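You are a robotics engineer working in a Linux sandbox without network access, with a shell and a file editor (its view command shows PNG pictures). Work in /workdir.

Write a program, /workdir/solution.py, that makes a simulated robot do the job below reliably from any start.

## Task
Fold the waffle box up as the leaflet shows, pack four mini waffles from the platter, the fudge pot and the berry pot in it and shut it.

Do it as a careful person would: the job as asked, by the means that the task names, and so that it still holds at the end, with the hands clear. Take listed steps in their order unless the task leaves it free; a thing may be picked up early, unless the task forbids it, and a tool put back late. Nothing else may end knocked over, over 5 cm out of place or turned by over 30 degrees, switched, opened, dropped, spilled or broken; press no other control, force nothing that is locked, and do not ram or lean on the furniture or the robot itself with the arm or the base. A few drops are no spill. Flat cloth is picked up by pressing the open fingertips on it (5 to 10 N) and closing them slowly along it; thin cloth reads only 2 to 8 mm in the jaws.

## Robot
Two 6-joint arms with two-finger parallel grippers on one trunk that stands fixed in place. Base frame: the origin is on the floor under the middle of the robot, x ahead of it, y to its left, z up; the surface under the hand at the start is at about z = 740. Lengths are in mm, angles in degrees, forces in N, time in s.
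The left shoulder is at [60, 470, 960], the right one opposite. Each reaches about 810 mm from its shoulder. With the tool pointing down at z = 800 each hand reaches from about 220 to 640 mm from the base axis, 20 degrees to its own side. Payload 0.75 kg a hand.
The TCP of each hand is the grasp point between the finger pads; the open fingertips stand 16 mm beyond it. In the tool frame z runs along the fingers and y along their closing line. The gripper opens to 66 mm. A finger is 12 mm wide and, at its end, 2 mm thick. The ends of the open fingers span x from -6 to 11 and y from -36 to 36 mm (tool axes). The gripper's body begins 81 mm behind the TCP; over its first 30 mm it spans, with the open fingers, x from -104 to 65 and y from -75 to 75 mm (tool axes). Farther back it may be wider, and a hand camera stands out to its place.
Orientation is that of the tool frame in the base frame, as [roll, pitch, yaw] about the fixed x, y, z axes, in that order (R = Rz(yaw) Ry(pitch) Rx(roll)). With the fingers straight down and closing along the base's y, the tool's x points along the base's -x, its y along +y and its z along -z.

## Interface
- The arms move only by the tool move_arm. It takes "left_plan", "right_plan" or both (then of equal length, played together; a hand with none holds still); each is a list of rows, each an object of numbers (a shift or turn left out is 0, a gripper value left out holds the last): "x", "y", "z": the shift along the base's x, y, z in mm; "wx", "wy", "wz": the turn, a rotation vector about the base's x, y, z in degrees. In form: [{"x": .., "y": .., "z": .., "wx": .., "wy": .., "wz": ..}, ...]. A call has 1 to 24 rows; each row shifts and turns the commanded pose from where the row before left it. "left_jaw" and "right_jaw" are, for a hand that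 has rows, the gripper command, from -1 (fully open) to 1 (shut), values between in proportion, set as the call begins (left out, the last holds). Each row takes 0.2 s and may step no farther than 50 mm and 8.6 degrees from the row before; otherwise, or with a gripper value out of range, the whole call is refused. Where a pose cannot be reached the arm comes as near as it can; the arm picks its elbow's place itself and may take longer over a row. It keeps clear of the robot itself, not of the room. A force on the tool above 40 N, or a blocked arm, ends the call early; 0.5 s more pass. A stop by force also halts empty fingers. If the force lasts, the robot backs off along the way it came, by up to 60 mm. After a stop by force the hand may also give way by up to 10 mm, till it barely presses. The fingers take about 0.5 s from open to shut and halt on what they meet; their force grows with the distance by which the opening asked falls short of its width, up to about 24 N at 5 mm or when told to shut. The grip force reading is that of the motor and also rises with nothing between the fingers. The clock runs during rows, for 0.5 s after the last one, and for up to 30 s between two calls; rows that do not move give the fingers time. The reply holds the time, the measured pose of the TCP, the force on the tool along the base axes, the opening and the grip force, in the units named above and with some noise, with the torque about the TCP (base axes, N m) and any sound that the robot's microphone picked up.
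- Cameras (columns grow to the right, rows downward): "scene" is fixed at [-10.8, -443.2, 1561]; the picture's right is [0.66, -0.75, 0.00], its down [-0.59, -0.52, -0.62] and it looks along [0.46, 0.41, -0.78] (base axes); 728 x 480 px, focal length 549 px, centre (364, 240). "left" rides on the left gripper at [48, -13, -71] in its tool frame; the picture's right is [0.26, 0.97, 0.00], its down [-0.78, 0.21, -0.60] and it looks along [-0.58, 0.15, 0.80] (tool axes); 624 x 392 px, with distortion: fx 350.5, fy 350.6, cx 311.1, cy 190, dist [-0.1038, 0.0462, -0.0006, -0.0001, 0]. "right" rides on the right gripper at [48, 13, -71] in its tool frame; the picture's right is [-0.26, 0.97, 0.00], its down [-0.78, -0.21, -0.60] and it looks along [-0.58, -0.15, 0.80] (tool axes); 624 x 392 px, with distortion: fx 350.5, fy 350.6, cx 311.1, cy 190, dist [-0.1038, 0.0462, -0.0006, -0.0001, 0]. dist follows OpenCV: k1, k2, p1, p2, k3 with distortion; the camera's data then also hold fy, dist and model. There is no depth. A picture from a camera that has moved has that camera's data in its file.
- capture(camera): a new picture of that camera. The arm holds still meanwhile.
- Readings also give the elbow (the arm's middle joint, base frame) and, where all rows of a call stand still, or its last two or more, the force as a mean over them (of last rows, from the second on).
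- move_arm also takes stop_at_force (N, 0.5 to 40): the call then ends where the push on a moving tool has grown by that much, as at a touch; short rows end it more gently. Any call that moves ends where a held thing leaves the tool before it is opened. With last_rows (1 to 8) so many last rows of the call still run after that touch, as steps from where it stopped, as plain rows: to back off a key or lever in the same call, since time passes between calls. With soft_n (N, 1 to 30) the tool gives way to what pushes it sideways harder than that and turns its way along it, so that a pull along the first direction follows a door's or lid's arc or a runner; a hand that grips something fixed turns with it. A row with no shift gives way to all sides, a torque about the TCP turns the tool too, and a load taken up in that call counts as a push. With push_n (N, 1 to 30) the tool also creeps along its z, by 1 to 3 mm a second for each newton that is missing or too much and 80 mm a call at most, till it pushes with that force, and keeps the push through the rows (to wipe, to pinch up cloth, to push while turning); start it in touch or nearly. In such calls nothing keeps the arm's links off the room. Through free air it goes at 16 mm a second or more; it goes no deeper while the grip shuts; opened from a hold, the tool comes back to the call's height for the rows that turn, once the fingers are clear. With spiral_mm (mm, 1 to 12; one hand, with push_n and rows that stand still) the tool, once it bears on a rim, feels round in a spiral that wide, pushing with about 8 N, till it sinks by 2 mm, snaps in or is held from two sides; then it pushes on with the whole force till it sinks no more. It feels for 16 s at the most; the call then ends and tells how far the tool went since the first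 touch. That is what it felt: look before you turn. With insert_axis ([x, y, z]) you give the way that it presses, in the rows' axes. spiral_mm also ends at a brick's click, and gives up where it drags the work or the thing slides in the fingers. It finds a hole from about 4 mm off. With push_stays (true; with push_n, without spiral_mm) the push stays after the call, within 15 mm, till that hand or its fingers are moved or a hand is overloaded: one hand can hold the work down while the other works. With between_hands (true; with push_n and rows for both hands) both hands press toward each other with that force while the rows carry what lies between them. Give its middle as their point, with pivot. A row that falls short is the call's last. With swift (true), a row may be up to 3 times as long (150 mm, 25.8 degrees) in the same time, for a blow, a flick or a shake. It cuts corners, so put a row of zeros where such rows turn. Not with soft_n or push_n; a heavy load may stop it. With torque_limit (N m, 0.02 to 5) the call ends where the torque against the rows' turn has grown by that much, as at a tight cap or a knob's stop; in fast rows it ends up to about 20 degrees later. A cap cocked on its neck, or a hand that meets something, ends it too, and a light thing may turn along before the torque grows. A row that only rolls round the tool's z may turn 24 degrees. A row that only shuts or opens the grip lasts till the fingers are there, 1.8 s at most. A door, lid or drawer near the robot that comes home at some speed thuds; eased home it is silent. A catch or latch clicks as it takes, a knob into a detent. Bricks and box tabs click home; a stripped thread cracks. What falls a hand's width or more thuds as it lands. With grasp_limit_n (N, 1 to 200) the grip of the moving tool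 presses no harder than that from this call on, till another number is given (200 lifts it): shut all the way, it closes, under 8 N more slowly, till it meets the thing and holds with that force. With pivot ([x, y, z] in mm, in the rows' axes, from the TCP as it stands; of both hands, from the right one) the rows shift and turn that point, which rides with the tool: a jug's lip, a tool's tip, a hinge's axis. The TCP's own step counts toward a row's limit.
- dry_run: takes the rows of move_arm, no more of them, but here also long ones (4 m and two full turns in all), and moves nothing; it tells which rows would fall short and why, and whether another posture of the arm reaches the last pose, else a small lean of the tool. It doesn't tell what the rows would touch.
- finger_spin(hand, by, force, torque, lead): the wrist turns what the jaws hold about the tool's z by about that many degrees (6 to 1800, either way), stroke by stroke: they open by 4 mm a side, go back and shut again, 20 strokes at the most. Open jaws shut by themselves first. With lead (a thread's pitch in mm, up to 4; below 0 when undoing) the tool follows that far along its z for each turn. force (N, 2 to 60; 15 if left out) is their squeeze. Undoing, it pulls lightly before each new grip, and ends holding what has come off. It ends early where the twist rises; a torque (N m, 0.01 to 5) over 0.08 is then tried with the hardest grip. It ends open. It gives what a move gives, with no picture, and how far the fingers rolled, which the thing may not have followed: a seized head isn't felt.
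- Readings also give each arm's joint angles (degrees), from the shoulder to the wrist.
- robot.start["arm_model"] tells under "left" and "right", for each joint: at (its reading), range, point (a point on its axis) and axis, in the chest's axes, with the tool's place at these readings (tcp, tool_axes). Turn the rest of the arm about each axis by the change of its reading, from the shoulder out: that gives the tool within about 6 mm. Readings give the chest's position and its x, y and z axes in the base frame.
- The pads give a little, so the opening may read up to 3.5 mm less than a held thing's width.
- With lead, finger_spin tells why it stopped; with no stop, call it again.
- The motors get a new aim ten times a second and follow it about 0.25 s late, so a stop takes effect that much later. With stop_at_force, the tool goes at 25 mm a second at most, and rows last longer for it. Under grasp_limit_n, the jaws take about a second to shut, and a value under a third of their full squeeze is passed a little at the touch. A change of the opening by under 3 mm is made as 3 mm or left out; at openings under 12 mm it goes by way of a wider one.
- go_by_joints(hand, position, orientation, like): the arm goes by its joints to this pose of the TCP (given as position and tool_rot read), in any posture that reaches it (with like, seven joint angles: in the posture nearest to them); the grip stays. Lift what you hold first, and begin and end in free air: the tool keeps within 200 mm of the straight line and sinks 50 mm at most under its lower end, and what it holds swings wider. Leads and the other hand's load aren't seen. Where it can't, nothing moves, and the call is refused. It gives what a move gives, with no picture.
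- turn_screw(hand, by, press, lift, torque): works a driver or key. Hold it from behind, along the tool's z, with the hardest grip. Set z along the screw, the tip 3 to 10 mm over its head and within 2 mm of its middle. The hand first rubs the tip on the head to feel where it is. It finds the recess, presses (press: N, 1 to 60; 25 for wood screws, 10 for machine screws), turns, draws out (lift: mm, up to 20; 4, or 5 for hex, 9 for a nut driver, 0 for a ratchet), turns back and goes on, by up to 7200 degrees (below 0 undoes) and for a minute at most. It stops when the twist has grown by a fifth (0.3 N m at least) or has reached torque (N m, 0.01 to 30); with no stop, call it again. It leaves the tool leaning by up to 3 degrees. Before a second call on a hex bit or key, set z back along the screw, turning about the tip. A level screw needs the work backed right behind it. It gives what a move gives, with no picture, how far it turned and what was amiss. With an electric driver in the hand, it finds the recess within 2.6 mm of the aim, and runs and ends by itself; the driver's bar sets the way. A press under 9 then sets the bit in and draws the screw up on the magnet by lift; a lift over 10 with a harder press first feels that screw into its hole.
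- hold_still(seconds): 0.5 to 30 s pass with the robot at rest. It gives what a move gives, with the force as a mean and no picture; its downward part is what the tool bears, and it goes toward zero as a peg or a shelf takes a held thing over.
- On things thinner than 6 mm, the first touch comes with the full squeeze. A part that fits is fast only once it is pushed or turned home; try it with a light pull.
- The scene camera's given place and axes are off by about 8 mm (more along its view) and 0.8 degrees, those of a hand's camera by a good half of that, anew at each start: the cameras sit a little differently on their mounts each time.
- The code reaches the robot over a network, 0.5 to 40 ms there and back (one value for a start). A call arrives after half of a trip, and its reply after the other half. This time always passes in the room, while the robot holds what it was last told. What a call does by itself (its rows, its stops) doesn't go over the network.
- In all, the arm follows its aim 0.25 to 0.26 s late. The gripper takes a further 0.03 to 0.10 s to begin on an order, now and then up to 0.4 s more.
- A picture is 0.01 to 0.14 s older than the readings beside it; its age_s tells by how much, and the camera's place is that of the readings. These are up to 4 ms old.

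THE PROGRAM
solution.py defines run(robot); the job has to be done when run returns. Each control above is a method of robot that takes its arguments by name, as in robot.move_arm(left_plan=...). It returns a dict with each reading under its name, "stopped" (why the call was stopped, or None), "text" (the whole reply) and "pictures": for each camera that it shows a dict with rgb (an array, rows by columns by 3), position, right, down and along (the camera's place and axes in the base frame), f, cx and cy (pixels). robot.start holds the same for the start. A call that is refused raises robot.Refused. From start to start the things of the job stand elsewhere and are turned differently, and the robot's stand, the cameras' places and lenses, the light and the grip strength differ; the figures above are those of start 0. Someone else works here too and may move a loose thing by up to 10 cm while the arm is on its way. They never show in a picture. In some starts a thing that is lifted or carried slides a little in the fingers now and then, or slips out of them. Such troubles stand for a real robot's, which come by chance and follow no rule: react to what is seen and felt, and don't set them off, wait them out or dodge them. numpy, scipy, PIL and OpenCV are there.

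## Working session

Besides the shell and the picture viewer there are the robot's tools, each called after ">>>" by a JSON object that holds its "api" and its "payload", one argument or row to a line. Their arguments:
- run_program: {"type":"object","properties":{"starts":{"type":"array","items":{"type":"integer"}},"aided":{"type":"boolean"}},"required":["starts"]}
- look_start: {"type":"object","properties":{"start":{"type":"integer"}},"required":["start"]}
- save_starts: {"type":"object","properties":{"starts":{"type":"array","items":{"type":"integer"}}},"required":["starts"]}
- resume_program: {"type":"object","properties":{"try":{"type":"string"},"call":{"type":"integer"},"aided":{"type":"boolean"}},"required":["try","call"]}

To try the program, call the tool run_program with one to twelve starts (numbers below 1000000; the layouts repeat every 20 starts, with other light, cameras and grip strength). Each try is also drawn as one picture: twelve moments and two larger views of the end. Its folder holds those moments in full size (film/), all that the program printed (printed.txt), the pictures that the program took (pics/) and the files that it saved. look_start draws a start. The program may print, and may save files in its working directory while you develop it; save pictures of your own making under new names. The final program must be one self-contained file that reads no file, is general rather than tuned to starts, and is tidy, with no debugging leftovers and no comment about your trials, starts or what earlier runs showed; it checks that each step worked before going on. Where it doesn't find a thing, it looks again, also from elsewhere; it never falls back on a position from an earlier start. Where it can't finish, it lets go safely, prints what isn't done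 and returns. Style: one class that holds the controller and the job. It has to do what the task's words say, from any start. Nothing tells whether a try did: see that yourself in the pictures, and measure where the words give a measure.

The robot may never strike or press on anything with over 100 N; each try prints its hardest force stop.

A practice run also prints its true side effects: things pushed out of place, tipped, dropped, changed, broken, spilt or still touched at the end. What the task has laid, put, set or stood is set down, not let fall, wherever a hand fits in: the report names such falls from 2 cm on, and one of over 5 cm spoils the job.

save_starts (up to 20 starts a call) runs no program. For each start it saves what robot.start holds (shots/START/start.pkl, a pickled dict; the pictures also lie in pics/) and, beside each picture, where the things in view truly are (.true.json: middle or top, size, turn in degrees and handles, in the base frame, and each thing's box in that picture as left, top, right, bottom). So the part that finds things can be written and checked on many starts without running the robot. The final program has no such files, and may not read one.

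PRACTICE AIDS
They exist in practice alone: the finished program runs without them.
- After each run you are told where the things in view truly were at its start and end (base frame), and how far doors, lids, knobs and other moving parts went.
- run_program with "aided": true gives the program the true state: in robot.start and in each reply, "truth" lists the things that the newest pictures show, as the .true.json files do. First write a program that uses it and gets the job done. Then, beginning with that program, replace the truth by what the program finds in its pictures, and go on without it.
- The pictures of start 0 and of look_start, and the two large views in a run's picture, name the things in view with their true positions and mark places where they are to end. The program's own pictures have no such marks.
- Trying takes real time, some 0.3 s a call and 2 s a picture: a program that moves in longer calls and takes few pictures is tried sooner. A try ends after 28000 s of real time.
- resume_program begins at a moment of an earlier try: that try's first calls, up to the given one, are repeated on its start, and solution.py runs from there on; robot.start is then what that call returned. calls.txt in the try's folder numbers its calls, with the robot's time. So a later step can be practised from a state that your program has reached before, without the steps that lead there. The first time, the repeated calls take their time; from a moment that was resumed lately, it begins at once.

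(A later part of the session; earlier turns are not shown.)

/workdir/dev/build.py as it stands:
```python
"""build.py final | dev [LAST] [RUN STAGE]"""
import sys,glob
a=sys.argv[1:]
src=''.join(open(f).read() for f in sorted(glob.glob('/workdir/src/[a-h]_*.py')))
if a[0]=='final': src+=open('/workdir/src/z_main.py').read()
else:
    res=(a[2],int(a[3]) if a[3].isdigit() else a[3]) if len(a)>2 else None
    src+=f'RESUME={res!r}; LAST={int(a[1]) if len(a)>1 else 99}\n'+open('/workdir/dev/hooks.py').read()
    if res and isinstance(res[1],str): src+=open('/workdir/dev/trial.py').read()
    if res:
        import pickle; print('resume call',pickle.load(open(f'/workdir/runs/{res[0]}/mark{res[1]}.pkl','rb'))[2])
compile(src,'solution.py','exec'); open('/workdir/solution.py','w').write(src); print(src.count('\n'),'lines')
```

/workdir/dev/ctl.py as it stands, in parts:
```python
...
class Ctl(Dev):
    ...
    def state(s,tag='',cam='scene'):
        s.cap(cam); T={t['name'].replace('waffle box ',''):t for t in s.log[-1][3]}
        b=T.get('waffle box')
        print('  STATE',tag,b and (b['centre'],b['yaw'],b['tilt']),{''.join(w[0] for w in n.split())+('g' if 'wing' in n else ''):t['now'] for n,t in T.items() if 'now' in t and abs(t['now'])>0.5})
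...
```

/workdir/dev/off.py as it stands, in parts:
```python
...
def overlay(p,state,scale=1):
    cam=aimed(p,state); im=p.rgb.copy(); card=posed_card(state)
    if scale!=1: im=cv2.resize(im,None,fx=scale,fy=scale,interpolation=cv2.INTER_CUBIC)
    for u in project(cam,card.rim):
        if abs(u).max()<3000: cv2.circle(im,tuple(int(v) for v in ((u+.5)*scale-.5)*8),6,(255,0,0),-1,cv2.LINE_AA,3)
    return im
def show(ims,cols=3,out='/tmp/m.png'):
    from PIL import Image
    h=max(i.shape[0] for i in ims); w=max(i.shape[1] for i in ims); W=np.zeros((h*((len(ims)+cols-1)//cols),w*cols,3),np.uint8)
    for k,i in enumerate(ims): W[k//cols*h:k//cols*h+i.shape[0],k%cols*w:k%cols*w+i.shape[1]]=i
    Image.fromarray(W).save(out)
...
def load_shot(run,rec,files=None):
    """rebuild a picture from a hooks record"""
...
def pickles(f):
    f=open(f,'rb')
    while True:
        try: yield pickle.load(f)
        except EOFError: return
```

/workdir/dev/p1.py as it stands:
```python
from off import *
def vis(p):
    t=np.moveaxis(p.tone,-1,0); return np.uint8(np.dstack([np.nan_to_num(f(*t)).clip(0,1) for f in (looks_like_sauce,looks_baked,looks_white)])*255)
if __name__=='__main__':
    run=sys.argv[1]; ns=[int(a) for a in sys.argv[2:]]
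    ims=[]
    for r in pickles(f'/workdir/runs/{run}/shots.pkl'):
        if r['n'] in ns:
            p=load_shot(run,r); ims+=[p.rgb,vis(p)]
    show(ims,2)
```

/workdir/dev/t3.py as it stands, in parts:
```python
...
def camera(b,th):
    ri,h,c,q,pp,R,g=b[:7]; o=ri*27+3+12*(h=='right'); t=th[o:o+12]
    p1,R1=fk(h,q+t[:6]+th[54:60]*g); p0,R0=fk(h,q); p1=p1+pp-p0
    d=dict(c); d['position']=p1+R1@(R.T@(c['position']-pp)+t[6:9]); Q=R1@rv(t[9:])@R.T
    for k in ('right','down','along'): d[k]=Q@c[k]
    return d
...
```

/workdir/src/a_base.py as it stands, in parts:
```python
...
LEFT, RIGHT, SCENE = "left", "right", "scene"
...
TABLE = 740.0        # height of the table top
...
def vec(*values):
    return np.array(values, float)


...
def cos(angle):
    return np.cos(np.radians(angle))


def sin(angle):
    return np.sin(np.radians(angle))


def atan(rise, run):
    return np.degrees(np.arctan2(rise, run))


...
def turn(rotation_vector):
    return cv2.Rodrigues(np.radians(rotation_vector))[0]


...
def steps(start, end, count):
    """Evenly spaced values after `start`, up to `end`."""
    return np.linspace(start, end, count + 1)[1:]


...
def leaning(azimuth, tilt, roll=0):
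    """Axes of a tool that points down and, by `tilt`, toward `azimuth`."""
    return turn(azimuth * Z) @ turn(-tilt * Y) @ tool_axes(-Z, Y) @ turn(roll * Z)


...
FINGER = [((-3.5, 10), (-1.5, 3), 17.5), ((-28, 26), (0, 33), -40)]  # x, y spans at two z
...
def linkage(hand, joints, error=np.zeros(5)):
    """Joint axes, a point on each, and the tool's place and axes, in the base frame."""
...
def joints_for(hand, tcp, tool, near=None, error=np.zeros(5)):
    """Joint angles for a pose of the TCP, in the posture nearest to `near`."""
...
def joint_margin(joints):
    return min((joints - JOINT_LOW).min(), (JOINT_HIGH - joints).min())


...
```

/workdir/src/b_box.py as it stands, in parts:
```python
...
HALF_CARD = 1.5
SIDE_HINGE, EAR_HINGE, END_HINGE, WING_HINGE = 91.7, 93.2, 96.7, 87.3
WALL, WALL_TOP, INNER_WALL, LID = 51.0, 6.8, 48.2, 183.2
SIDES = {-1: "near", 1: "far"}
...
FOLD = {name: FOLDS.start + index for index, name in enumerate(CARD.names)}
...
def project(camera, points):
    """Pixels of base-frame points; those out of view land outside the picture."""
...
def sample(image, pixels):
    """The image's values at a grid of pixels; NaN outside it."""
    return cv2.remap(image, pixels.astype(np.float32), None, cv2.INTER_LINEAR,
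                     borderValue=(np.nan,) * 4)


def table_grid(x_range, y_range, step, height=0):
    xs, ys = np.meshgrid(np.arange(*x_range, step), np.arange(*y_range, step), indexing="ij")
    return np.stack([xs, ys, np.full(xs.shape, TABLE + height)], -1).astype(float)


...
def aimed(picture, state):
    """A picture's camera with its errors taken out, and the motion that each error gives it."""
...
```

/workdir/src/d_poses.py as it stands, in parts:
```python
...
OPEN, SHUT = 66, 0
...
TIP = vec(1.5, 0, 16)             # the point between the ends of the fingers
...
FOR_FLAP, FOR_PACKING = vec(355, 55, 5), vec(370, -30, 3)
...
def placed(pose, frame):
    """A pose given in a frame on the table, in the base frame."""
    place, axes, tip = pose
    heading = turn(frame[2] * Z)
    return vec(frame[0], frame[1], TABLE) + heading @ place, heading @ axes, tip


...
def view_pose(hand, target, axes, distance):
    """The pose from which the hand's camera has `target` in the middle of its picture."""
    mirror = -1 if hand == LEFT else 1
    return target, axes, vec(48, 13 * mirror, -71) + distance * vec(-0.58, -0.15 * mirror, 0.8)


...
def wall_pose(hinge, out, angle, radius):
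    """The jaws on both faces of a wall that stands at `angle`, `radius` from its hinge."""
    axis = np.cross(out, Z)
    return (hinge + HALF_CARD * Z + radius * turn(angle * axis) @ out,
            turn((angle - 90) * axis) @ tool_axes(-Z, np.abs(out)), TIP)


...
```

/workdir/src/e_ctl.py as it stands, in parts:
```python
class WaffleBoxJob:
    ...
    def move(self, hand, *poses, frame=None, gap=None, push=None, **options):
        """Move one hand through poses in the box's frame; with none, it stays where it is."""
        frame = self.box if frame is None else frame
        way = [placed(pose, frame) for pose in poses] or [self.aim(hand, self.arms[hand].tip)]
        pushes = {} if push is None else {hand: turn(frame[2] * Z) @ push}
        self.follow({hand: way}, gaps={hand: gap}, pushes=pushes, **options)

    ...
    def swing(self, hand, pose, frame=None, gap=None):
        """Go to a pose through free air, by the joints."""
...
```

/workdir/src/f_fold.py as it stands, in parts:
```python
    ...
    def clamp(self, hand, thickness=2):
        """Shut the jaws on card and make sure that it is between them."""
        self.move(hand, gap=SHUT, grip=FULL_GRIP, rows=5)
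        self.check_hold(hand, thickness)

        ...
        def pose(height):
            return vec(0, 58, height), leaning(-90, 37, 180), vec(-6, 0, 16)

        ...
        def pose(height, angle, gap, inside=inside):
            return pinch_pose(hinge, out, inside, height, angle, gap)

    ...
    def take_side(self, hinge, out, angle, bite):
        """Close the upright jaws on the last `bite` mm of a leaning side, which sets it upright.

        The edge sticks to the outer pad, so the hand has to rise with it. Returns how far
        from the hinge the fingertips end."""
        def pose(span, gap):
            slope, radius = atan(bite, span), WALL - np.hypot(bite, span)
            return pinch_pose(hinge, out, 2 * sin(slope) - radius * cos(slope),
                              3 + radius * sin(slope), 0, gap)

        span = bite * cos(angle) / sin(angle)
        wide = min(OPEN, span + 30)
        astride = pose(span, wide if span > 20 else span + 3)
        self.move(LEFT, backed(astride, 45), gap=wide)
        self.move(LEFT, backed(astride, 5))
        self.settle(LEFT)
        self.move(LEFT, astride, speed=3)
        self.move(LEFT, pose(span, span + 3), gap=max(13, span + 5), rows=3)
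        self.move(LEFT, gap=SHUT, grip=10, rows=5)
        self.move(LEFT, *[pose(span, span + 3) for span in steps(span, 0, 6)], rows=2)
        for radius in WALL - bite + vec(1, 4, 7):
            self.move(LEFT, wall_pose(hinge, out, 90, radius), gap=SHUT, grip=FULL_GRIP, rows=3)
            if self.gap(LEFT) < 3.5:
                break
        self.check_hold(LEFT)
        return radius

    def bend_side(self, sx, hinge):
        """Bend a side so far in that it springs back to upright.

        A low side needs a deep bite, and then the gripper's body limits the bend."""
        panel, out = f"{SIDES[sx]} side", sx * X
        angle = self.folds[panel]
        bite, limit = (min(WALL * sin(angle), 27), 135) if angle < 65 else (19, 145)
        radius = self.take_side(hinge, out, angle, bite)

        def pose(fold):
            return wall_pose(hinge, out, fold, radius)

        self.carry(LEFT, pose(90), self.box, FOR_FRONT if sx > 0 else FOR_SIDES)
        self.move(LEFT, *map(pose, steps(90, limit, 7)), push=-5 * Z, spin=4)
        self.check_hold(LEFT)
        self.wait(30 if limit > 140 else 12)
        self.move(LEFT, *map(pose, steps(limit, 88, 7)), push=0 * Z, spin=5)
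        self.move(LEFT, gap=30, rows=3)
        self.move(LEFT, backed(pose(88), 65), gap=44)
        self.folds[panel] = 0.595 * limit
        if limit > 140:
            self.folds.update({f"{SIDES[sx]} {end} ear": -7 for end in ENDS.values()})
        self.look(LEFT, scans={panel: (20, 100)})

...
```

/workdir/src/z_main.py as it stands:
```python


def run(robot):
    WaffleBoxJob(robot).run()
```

```bash
cd /workdir && for d in runs/087* runs/088* runs/089* runs/09[0-1]*; do echo "-- $d: $(cat $d/log.txt $d/printed.txt 2>/dev/null| grep -E "hold l|STOP|ERR|FAIL" | cut -c1-60 | sed 's/lag.*//; s/  */ /g' | tr '\n' ';' | cut -c1-300)"; done; cat dev/trial.py | head -0; grep -n "def scoop" -A22 dev/exp.py; grep -n "def rise" -A20 dev/exp.py
```

```text
-- runs/087_start3:  #114 hold l gap 2.0 ; #116 hold l gap 2.0 ; #131 hold l gap 2.0 ; #133 hold l gap 2.6 ; #193 hold l gap 2.0 ; #195 hold l gap 2.0 ; #212 hold l gap 2.0 ; #214 hold l gap 2.6 ; #231 hold l gap 2.0 ; #233 hold l gap 2.3 ;FAILED 3 raising the front wall RuntimeError('the inner wall;
-- runs/088_start0: 
-- runs/088_start12: 
-- runs/088_start13: 
-- runs/088_start4: 
-- runs/088_start7: 
-- runs/088_start9: 
-- runs/089_start0:  #98 hold l gap 2.2 ; #100 hold l gap 2.2 ; #117 hold l gap 2.0 ; #119 hold l gap 2.7 ; #190 hold l gap 2.2 ; #192 hold l gap 2.0 ; #207 hold l gap 2.0 ; #209 hold l gap 2.7 ; #367 hold l gap 2.0 ;FAILED 5 folding the back ears in RuntimeError('a move fell ;
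-- runs/089_start12:  #110 STOP stopped in row 1 (left hand): the force on the t;FAILED 1 folding the sides up RuntimeError('stopped in row 1;
-- runs/089_start13:  #100 STOP stopped in row 24 (left hand): the force on the ;FAILED 1 folding the sides up RuntimeError('stopped in row 2;
-- runs/089_start3:  #100 hold l gap 2.0 ; #102 hold l gap 2.0 ; #119 hold l gap 2.0 ; #121 hold l gap 2.6 ; #182 hold l gap 2.0 ; #184 hold l gap 2.0 ; #201 hold l gap 2.0 ; #203 hold l gap 2.6 ; #371 hold l gap 2.0 ; #373 hold l gap 2.0 ; #386 hold l gap 2.0 ; #388 hold l gap 2.0 ; #407 hold l gap 2.0 ; #410 hold l g
-- runs/089_start7:  #111 hold l gap 1.9 ; #113 hold l gap 1.9 ; #129 hold l gap 1.7 ; #131 hold l gap 2.5 ; #178 hold l gap 1.9 ; #180 hold l gap 1.7 ; #196 hold l gap 1.7 ; #198 hold l gap 2.5 ; #374 hold l gap 1.7 ; #376 hold l gap 1.7 ; #389 hold l gap 1.9 ; #391 hold l gap 1.7 ; #410 hold l gap 1.7 ; #413 hold l g
-- runs/089_start9:  #125 hold l gap 1.9 ; #127 hold l gap 1.9 ; #143 hold l gap 1.9 ; #145 hold l gap 2.6 ; #206 hold l gap 1.9 ; #208 hold l gap 1.9 ; #225 hold l gap 1.9 ; #227 hold l gap 2.6 ; #355 STOP stopped in row 3 (right hand): the held thing le; #402 hold l gap 1.9 ; #404 hold l gap 1.9 ; #417 hold l gap 1.9
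-- runs/090_start0: 
-- runs/091_start0: 
160:    def scoop(s,h,o,out,L,flip,th0,tau,tag='',cams=None,zt=3.5,lean=0):
161-        u=Rz(out)@[1,0,0]; ax=np.cross(u,[0,0,1]); sg=-1 if flip else 1; R=s.panelR(out,flip,-tau,lean)
162-        t=np.radians(tau); dv=-np.sin(t)*u-[0,0,np.cos(t)]; c=-np.cos(t)*u+[0,0,np.sin(t)]; extra=14
163-        zt+=7*np.sin(np.radians(abs(lean)))+extra/2*np.sin(t)
164-        E=lambda th:np.array([o[0],o[1],1.5])+rv(ax*th)@(u*L-[0,0,1.5])
165-        eng=(E(th0)[2]-zt)/np.cos(t); G=lambda th:(3+eng*np.cos(np.radians(th+tau)))/np.sin(np.radians(th+tau))
166-        g=G(th0)+extra; s.at[h]=np.array([1.5,0,16]); Z=np.array([0,0,1.])
167-        P=lambda th,off=0*Z:(s.W(*(E(th)+dv*eng+c*G(th)/2+off))-R@s.at[h],R)
168-        s.move(**{h:[(s.goal(h)[0]+[0,0,25],None),P(th0,-dv*35)],h+'_jaw':1-g/33})
169-        s.move(**{h:P(th0,-dv*5)}); s.settle(h); s.move(**{h:P(th0)},v=3); s.rep(h,tag+' under',cams)
170-        s.move(**{h:P(th0),h+'_jaw':1},rows=2); s.rep(h,tag+' wedge',cams)
171-        s.move(**{h:[P(a) for a in np.linspace(th0,90-tau,5)[1:]]}); r=L-eng; s.rep(h,f'{tag} shut r={r:.0f}',cams)
172-        return r
173-    def slide(s,h,P,target):
174-        p0=np.array(s.pose); way=[]
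175-        for f in np.linspace(0,1,6)[1:]:
176-            s.pose=p0+(np.array(target)-p0)*f; way.append(P())
177-        s.move(**{h:way},v=12,w=3,F={h:(0,0,0)})
178-    def dry(s,**T):
179-        rows={}
180-        for h,ps in T.items():
181-            cur=s.cmd[h]; rows[h+'_plan']=[]
182-            for p,R in ps:
75:    def rise(s,h,o,out,L,flip,th,tag='',cams=None):
76-        P=lambda dd,z,a,g:s.pinchpose(h,o,out,dd,z,a,g,flip)
77-        e=L*np.sin(np.radians(th)); g=L*np.cos(np.radians(th))+2
78-        s.move(**{h:P(2,3.5,0,s.gap(h))}); s.at[h]=np.array([1.5,0,16])
79-        s.move(**{h:P(1,3.5,0,g+1),h+'_jaw':1-(g+1)/33},F={h:(0,0,-3)},rows=3)
80-        for g in np.linspace(g,0,7)[1:]:
81-            a=np.arctan2(e,g); r=L-np.hypot(e,g)
82-            s.move(**{h:P(-r*np.cos(a)+1.5*np.sin(a),3+r*np.sin(a),0,g+3),h+'_jaw':1-(g+3*(g>0))/33},rows=2); s.rep(h,f'{tag} rise',cams)
83-        return r
84-    def bendpose(s,o,out,flip,th,r):
85-        B=Rz(s.pose[2]); u=Rz(out)@[1,0,0]; ax=np.cross(u,[0,0,1]); R=B@rv(ax*(th-90))@axes([0,0,-1],u*(-1 if flip else 1))
86-        return s.W(o[0],o[1],1.5)-R@np.array([1.5,0,16+r]),R
87-    def carry(s,h,o,out,flip,r,target):
88-        p0=np.array(s.pose); way=[]
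89-        for f in np.linspace(0,1,6)[1:]:
90-            s.pose=p0+(np.array(target)-p0)*f; way.append(s.bendpose(o,out,flip,90,r+.5))
91-        s.move(**{h:way},v=12,w=3,F={h:(0,0,0)})
92-    def bend(s,h,o,out,flip,r,A,T,tag='',cams=None):
93-        B=lambda a,r=r:s.bendpose(o,out,flip,a,r)
94-        s.move(**{h:[B(a) for a in np.linspace(90,A,8)[1:]]},w=4,F={h:(0,0,-5)}); s.rep(h,tag+' bent',cams)
95-        for t in (T/2,T/2): s.robot.hold_still(seconds=t)
```

```bash
cd /workdir && python3 - <<'E'
p='src/f_fold.py'; s=open(p).read()
old=s[s.index("        self.move(LEFT, gap=SHUT, grip=10, rows=5)"):s.index("    def bend_side")]
new='''        self.move(LEFT, gap=SHUT, grip=18, rows=4)
        self.move(LEFT, *[pose(span, span + 3) for span in steps(span, 0, 6)], rows=3)
        self.move(LEFT, wall_pose(hinge, out, 90, WALL - bite + 1), rows=3)
        self.clamp(LEFT)
        return WALL - bite + 1

'''
s=s.replace(old,new)
open(p,'w').write(s)
E
cat > dev/trial.py <<'E'
def trial(job):
    sx=-1; panel, hinge, out = f"{SIDES[sx]} side", vec(sx * SIDE_HINGE, 70, 0), sx*X
    angle=job.folds[panel]
    job.swing(RIGHT, view_pose(RIGHT, vec(-100,70,30), leaning(92,28), 230), gap=OPEN)
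    job.trace=RIGHT
    job.take_side(hinge,out,angle,min(WALL*sin(angle),27))
E
python3 dev/build.py dev 99 094_start8 n100
```

```text
resume call 100
1705 lines
```

>>> {"api": "resume_program", "payload": {
  "try": "094_start8",
  "call": 100,
  "aided": true
}}

```text
start 8: the program ran to its end; ended at 195 s after 24 calls; force stops 0; side effects: wx box left side is still touched; picture: runs/097_start8/film.png
truly, at the start (base frame, mm): waffle box middle [460.0, 90.0, 741.0], turned -9.0 degrees; mini waffle middle [465.0, -321.0, 758.0], turned -88.0 degrees; waffle box inside top [460.0, 91.0, 743.0], turned -9.0 degrees; mini waffle middle [381.0, -235.0, 758.0], turned -89.0 degrees; mini waffle middle [379.0, -319.0, 758.0], turned -94.0 degrees; mini waffle middle [467.0, -237.0, 758.0], turned -93.0 degrees; fudge pot middle [553.0, -238.0, 764.0], turned -82.0 degrees; berry pot middle [551.0, -322.0, 764.0], turned -102.0 degrees; waffle box left front ear middle [325.0, -13.0, 741.0], turned to -0.0 degrees (shut 90.0, open 0.0); waffle box left side middle [344.0, 108.0, 741.0], turned to 0.0 degrees (shut 90.0, open 0.0); waffle box front wall middle [441.0, -31.0, 741.0], turned to -0.0 degrees (shut 90.0, open 0.0); waffle box wall top middle [436.0, -60.0, 741.0], turned to -0.0 degrees (shut 90.0, open 0.0); waffle box inner wall middle [432.0, -88.0, 741.0], turned to 0.0 degrees (shut 90.0, open 0.0); waffle box left back ear middle [363.0, 228.0, 741.0], turned to 0.0 degrees (shut 90.0, open 0.0); waffle box right front ear middle [556.0, -49.0, 741.0], turned to -0.0 degrees (shut 90.0, open 0.0); platter middle [465.0, -279.0, 744.0], turned -91.0 degrees
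truly, at the end (base frame, mm): waffle box middle [405.0, 65.0, 741.0], turned -2.0 degrees; mini waffle middle [465.0, -321.0, 758.0], turned -88.0 degrees; waffle box inside top [405.0, 66.0, 743.0], turned -2.0 degrees; mini waffle middle [381.0, -235.0, 758.0], turned -89.0 degrees; mini waffle middle [379.0, -319.0, 758.0], turned -94.0 degrees; mini waffle middle [467.0, -237.0, 758.0], turned -93.0 degrees; fudge pot middle [553.0, -238.0, 764.0], turned -82.0 degrees; berry pot middle [551.0, -322.0, 764.0], turned -102.0 degrees; waffle box left back ear middle [314.0, 189.0, 767.0], turned to 0.1 degrees (shut 90.0, open 0.0); waffle box left side middle [311.0, 67.0, 767.0], turned to 83.4 degrees (shut 90.0, open 0.0); waffle box left front ear middle [307.0, -55.0, 767.0], turned to 0.0 degrees (shut 90.0, open 0.0); waffle box back wall middle [409.0, 187.0, 741.0], turned to 0.1 degrees (shut 90.0, open 0.0); waffle box front wall middle [401.0, -58.0, 742.0], turned to 0.1 degrees (shut 90.0, open 0.0); waffle box left lid wing middle [305.0, 310.0, 742.0], turned to 0.2 degrees (shut 90.0, open 0.0); waffle box wall top middle [400.0, -87.0, 742.0], turned to 0.2 degrees (shut 90.0, open 0.0); waffle box inner wall middle [399.0, -115.0, 742.0], turned to 0.1 degrees (shut 90.0, open 0.0)
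truly, parts that move: waffle box left front ear turns from 90 (shut) to 0 (open) degrees: -0 at the start, -0 to -0 on the way, 0 at the end; waffle box left side turns from 90 (shut) to 0 (open) degrees: 0 at the start, 0 to 83.4 on the way, 83.4 at the end; waffle box front wall turns from 90 (shut) to 0 (open) degrees: -0 at the start, -0 to 0.4 on the way, 0.1 at the end; waffle box wall top turns from 90 (shut) to 0 (open) degrees: -0 at the start, -0 to 0.2 on the way, 0.2 at the end; waffle box inner wall turns from 90 (shut) to 0 (open) degrees: 0 at the start, 0 to 0.1 on the way, 0.1 at the end; waffle box left back ear turns from 90 (shut) to 0 (open) degrees: 0 at the start, 0 to 0.1 on the way, 0.1 at the end; waffle box right front ear turns from 90 (shut) to 0 (open) degrees: -0 at the start, -0 to -0 on the way, -0 at the end; waffle box back wall turns from 90 (shut) to 0 (open) degrees: 0.1 at the start, -0 to 0.2 on the way, 0.1 at the end
```

```bash
cd /workdir && tail -14 runs/097_start8/trace.txt | cut -c1-150
```

```text
    #112 take_side:1127 l -90.1,67.9,4.8 -156.0,68.3,4.5 g 65.9 0 F -0,1,1 lag -1,2,-2
  #113 peek  ([397.0, 67.0], -2.0, 0) N=27
    #114 take_side:1128 l -90.0,70.6,3.2 -140.0,70.6,3.2 g 50.0 0 F -2,4,1 lag 0,-1,-0
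  #115 peek  ([396.0, 67.0], -2.0, 0) N=25
    #116 take_side:1129 l -96.8,68.0,5.8 -132.4,68.2,5.8 g 35.6 16 F -3,2,13 lag -0,2,-3
  #117 peek  ([400.0, 66.0], -1.0, 0) N=29
    #118 take_side:1130 l -89.0,68.8,31.5 g 4.3 15 F -3,3,2 lag -0,1,-1
  #119 peek  ([405.0, 65.0], -2.0, 0) N=78
    #120 take_side:1131 l -88.4,68.7,31.5 g 4.0 17 F 2,-2,9 lag -1,1,-1
  #121 peek  ([405.0, 65.0], -2.0, 0) N=79
    #122 take_side:1132 l -86.5,68.7,31.7 g 2.5 33 F 3,-2,8 lag -4,1,-1
  #123 peek  ([405.0, 65.0], -2.0, 0) N=83
  #123 hold l gap 2.5 lag [-4.   1.3 -1.5]
  #124 peek end ([405.0, 65.0], -2.0, 0) N=83
```

```bash
cd /workdir; for s in 0 2 5 8 12 13 21 26; do echo "$s: $(grep -E "look.*(Nfe|Ffe|Nbe|Fbe)=(8|9)" runs/094_start$s/log.txt | grep -oE "#[0-9]+|[NF][fb]e=[0-9-]+/[0-9-]+" | tr '\n' ' ' | cut -c1-260)"; done; grep -B3 -A2 -m1 "springs back" runs/094_start{0,5,26}/log.txt | cut -c6-170
```

```text
0: #242 Ffe=87/91 #256 Nfe=88/88 #389 Nbe=88/1 #400 Nbe=88/0 #403 Nbe=88/0 #411 Nbe=88/18 #425 Nbe=88/1 #428 Nbe=88/0 #437 Nbe=88/30 #454 Nbe=88/0 #457 Nbe=88/1 #467 Nbe=88/20 
2: #281 Ffe=88/94 #297 Nfe=87/88 #314 Ffe=88/94 #328 Ffe=88/94 #342 Ffe=88/94 #425 Nbe=88/88 #444 Fbe=89/89 
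5: #231 Ffe=88/97 #249 Nfe=88/-1 #263 Nfe=88/-1 Ffe=88/97 #269 Nfe=88/4 #289 Nfe=88/-1 Ffe=88/97 #295 Nfe=88/25 #312 Nfe=87/-1 Ffe=88/97 #318 Nfe=87/-0 
8: 
12: #280 Ffe=88/92 #298 Nfe=87/88 #313 Ffe=88/92 #327 Ffe=88/92 #341 Ffe=88/92 #414 Nbe=87/79 #433 Nbe=87/79 Fbe=88/97 #438 Nbe=87/79 Fbe=88/97 #457 Nbe=87/79 Fbe=88/97 #461 Fbe=88/97 #473 Nbe=87/79 Fbe=88/97 #477 Nbe=87/79 Fbe=88/97 #482 Fbe=88/97 #495 Nbe=87/79 
13: #212 Ffe=88/89 #227 Nfe=88/88 #348 Nbe=88/88 #367 Fbe=89/89 
21: #290 Ffe=88/92 #305 Nfe=87/88 #322 Ffe=88/92 #333 Ffe=88/92 #347 Ffe=88/92 #361 Ffe=88/92 #375 Ffe=88/92 #455 Nbe=88/88 #471 Fbe=88/90 
26: #294 Ffe=87/92 #312 Nfe=88/88 #316 Ffe=87/92 #329 Ffe=87/92 #343 Ffe=87/92 #357 Ffe=87/92 #439 Nbe=88/1 #450 Nbe=88/1 #453 Nbe=88/1 #463 Nbe=88/8 #480 Nbe=88/1 #483 Nbe=88/1 #493 Nbe=87/9 #509 Nbe=87/0 #512 Nbe=87/1 #522 Nbe=87/8 
094_start0/log.txt-  #380 hold l gap 2.0 lag [ 0.3  0.2 -0.4]
094_start0/log.txt-  #382 hold l gap 2.0 lag [ 0.1 -0.6 -0.6]
094_start0/log.txt-  #389 t781 look l (358 51 -8) d(1.4 -2.0 0.2|0) Nbe=88/1 179:3
094_start0/log.txt:ERR fold_ear:1200 the near back ear springs back too far
094_start0/log.txt-  #400 t799 look  (358 51 -8) d(1.2 -1.8 0.1|0) Nbe=88/0 240:3
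094_start0/log.txt-  #403 t803 look r (358 51 -8) d(1.2 -1.9 0.1|0) Nbe=88/0 180:2

094_start5/log.txt-  #240 hold r gap 1.8 lag [ 0.5 -0.2 -0.5]
094_start5/log.txt-  #242 hold r gap 1.8 lag [-0.8 -1.3 -1. ]
094_start5/log.txt-  #249 t526 look r (358 51 -8) d(-1.5 -1.4 -0.3|0) Nfe=88/-1 257:5
094_start5/log.txt:ERR fold_ear:1200 the near front ear springs back too far
094_start5/log.txt-  #260 t547 look  (357 50 -8) d(-1.5 -1.8 -0.4|0) 281:3
094_start5/log.txt-  #263 t551 look l (357 50 -8) d(-1.6 -1.8 -0.3|0) Nfe=88/-1 Ffe=88/97 243:4

094_start26/log.txt-  #430 hold l gap 2.0 lag [-0.1  0.8 -1.1]
094_start26/log.txt-  #432 hold l gap 1.8 lag [-0.3 -1.7 -0.6]
094_start26/log.txt-  #439 t855 look l (361 52 -7) d(-2.4 -2.8 0.6|0) Nbe=88/1 217:4
094_start26/log.txt:ERR fold_ear:1200 the near back ear springs back too far
094_start26/log.txt-  #450 t873 look  (360 54 -7) d(-2.6 -2.2 -0.1|0) Nbe=88/1 199:3
094_start26/log.txt-  #453 t876 look r (360 54 -7) d(-2.6 -2.2 -0.1|0) Nbe=88/1 201:3
```

```bash
cd /workdir && cat > dev/p2.py <<'E'
from off import *
ims=[]
for a in sys.argv[1:]:
    run,n=a.split(':')
    for L in pickles(f'/workdir/runs/{run}/looks.pkl'):
        if L['n']==int(n):
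            for rec in L['shots']:
                p=load_shot(run,rec); im=overlay(p,L['state'])
                if p.name=='scene': im=cv2.resize(im[170:430,60:474],(624,392),interpolation=cv2.INTER_CUBIC)
                ims.append(im)
show(ims,2)
E
python3 dev/p2.py 094_start0:389 094_start5:249
```

```text
(no output)
```

View /tmp/m.png

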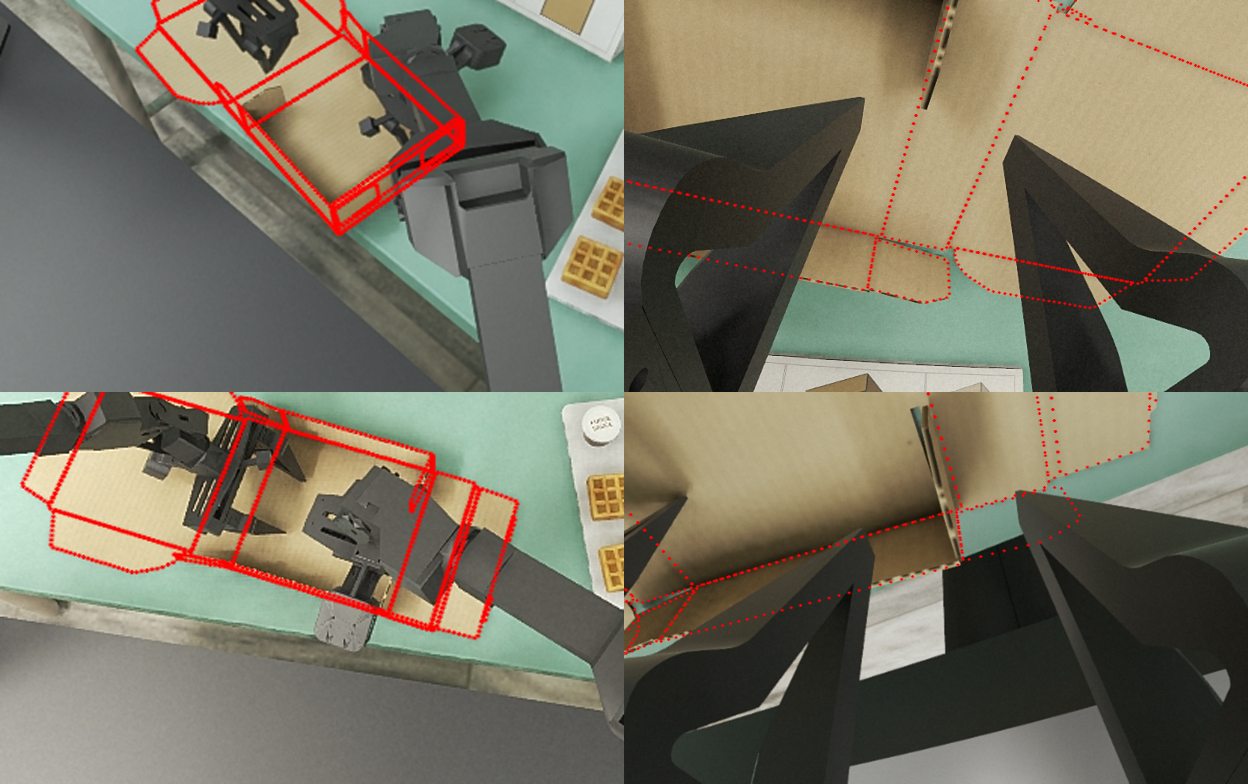

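```bash
cd /workdir && cat > dev/p3.py <<'E'
from off import *
TN={'near front ear':'left front ear','far front ear':'right front ear','near back ear':'left back ear','far back ear':'right back ear'}
def flutes(camera,state,sx,sy):
    angles=np.arange(-30,121,1.0); radii=np.arange(8,58,1.0)
    tilt=turn((state[FOLD[f"{SIDES[sx]} side"]]-90)*-sx*Y)
    along=np.stack([-sx*sin(angles),sy*cos(angles),0*angles],-1)
    height=np.interp(radii,(39.3,59.2),(48.9,38.6))
    pts=(radii[:,None]*along[:,None]+height[:,None]*Z)@tilt.T+vec(sx*SIDE_HINGE,sy*EAR_HINGE,HALF_CARD)
    pts=pts@turn(state[2]*Z).T+vec(*state[:2],TABLE)
    b=sample(camera.tone,project(camera,pts))[...,2]
    r=np.nan_to_num(np.abs(2*b[:,4:-4]-b[:,8:]-b[:,:-8])).clip(0,0.5).mean(1)
    return angles,r,np.isfinite(b).mean(1)
for run in sorted(glob.glob('/workdir/runs/094*')):
    run=run.split('/')[-1]; out=[]
    for L in pickles(f'/workdir/runs/{run}/looks.pkl'):
        ears=[k for k in (L['scans'] or {}) if 'ear' in k]
        if ears and len(L['shots'])>1:
            e=ears[0]; sx=-1 if 'near' in e else 1; sy=-1 if 'front' in e else 1
            p=load_shot(run,L['shots'][-1]); a,r,v=flutes(aimed(p,L['state']),L['state'],sx,sy)
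            r=np.convolve(r,np.ones(3)/3,'same'); i=r.argmax(); t=L['truth'].get(TN[e],{}).get('now',np.nan)
            out.append('%s%s %.0f/%.0f %.2f:%.2f v%.1f'%(e[0],e.split()[1][0],t,a[i],r[i],r[np.abs(a-a[i])>12].max(),v[i]))
    print(run,' | '.join(out[:10]))
E
python3 dev/p3.py
```

```text
Traceback (most recent call last):
  File "/workdir/dev/p3.py", line 20, in <module>
    r=np.convolve(r,np.ones(3)/3,'same'); i=r.argmax(); t=L['truth'].get(TN[e],{}).get('now',np.nan)
                                                                         ~~^^^
KeyError: 'near side'
```

```bash
cd /workdir && sed -i "s/if 'ear' in k\]/if k.endswith(' ear')]/" dev/p3.py && python3 dev/p3.py
```

```text
094_start0 ff -7/-7 0.32:0.11 v1.0 | ff 87/88 0.31:0.10 v1.0 | nf -5/-10 0.31:0.22 v1.0 | nf 88/87 0.31:0.18 v1.0 | nb -6/-7 0.32:0.23 v1.0 | nb 88/86 0.32:0.10 v1.0 | nb 88/-22 0.13:0.12 v1.0 | nb 88/6 0.12:0.12 v1.0 | nb 88/6 0.12:0.10 v1.0
094_start12 ff -8/-5 0.31:0.11 v1.0 | ff 88/89 0.33:0.09 v1.0 | nf -7/-11 0.28:0.21 v1.0 | nf 87/89 0.30:0.18 v1.0 | nb -7/-10 0.28:0.23 v0.9 | nb 87/86 0.26:0.05 v0.9 | fb -8/-9 0.40:0.05 v1.0 | fb 88/89 0.42:0.09 v1.0
094_start13 ff -8/-7 0.33:0.12 v1.0 | ff 88/87 0.33:0.10 v1.0 | nf -4/-6 0.32:0.20 v1.0 | nf 88/89 0.33:0.18 v1.0 | nb -5/-6 0.22:0.19 v0.8 | nb 88/87 0.23:0.03 v0.8 | fb -8/-9 0.41:0.09 v1.0 | fb 89/88 0.39:0.10 v1.0
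094_start2 ff -8/-5 0.31:0.14 v1.0 | ff 88/89 0.35:0.13 v1.0 | nf -8/-13 0.30:0.25 v1.0 | nf 87/89 0.32:0.17 v1.0 | nb -8/-10 0.28:0.27 v1.0 | nb 88/86 0.29:0.11 v1.0 | fb -8/-8 0.41:0.05 v1.0 | fb 89/87 0.37:0.09 v1.0
094_start21 ff -8/-4 0.29:0.13 v1.0 | ff 88/89 0.34:0.10 v1.0 | nf -6/-14 0.28:0.17 v1.0 | nf 87/92 0.32:0.22 v1.0 | nb -7/-9 0.29:0.23 v1.0 | nb 88/86 0.30:0.10 v1.0 | fb -8/-8 0.41:0.06 v1.0 | fb 88/87 0.40:0.09 v1.0
094_start26 ff -8/-7 0.32:0.13 v1.0 | ff 87/88 0.31:0.09 v1.0 | nf -6/-8 0.31:0.19 v1.0 | nf 88/90 0.31:0.18 v1.0 | nb -6/-8 0.31:0.24 v1.0 | nb 88/85 0.31:0.10 v1.0 | nb 88/-29 0.13:0.11 v0.9 | nb 87/5 0.11:0.11 v1.0 | nb 87/-27 0.13:0.11 v1.0
094_start5 ff -9/-9 0.33:0.16 v1.0 | ff 88/89 0.34:0.10 v1.0 | nf -8/-8 0.31:0.17 v1.0 | nf 88/90 0.33:0.18 v1.0 | nf 88/89 0.28:0.12 v0.8 | nf 88/89 0.28:0.12 v0.7 | nf 87/90 0.26:0.14 v0.7
094_start8 
```

```bash
cd /workdir && cat > dev/p4.py <<'E'
from off import *
import itertools
rec=[r for r in pickles('/workdir/runs/095_start2/shots.pkl') if r['n']==611][0]
arm=linkage('right',rec['joints']); ce=arm.tool.T@(rec['eye']-arm.tcp); ca=arm.tool.T@rec['axes']
cam=SimpleNamespace(eye=ce,axes=ca,focal=rec['focal'],centre=rec['centre'],distortion=rec['distortion'])
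mask=np.ones((392,624),np.float32)
for side in (-1,1):
    c=np.array([(x,side*(33+y),z) for xs,ys,z in FINGER for x in xs for y in ys])
    cv2.fillConvexPoly(mask,cv2.convexHull(project(cam,c).astype(np.int32)),0)
mask=cv2.erode(mask,np.ones((15,15)),borderValue=0)
G=table_grid((-84,85),(-66,72),8,23).reshape(-1,3)-TABLE*Z
res=[]
for az,tilt,z,x,y in itertools.product(range(-30,181,15),(0,-7,-14,-21),(170,200,230),range(-90,91,15),range(-120,61,15)):
    R=leaning(az,tilt); tcp=vec(x,y,z)-R@TIP
    eye=tcp+R@ce; ang=atan(np.hypot(*eye[:2]),eye[2]-23)
    if ang>18: continue
    u=project(cam,(G-tcp)@R); v=np.nan_to_num(sample(mask,u[None])).mean()
    if v<0.97: continue
    m=99
    for d in ((0,0,0),(25,0,0),(0,25,0),(-25,0,8),(0,-25,-8),(18,18,8),(18,18,-8)):
        p,A,_=placed((tcp,R,TIP),FOR_PACKING+d)
        try: m=min(m,joint_margin(joints_for('right',p,A)))
        except RuntimeError: m=-1
    if m>6: res.append((round(v,2),round(ang),round(m),az,tilt,x,y,z))
res.sort(key=lambda r:-r[0]*200+r[1]+r[-1]/15-min(r[2],15)/3)
seen=set()
for r in res:
    if r[3] not in seen: seen.add(r[3]); print(r)
E
python3 dev/p4.py; python3 dev/p1.py 095_start2 577
```

```text
(np.float32(1.0), 7, 35, 180, -21, 15, -15, 230)
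(np.float32(1.0), 12, 32, 165, -21, 30, -30, 200)
(np.float32(0.98), 9, 31, 150, -21, -15, -30, 230)
(np.float32(1.0), 15, 12, 90, -14, -30, -45, 230)
(np.float32(0.99), 14, 14, 105, -14, -15, -45, 230)
(np.float32(0.98), 17, 13, 0, -14, -45, 15, 170)
(np.float32(0.98), 18, 15, 15, -14, -60, 0, 200)
(np.float32(0.98), 17, 20, 120, -21, 15, -75, 230)
(np.float32(0.98), 17, 11, 75, -14, -45, -45, 230)
(np.float32(0.97), 18, 28, 135, -21, 30, -75, 230)
```

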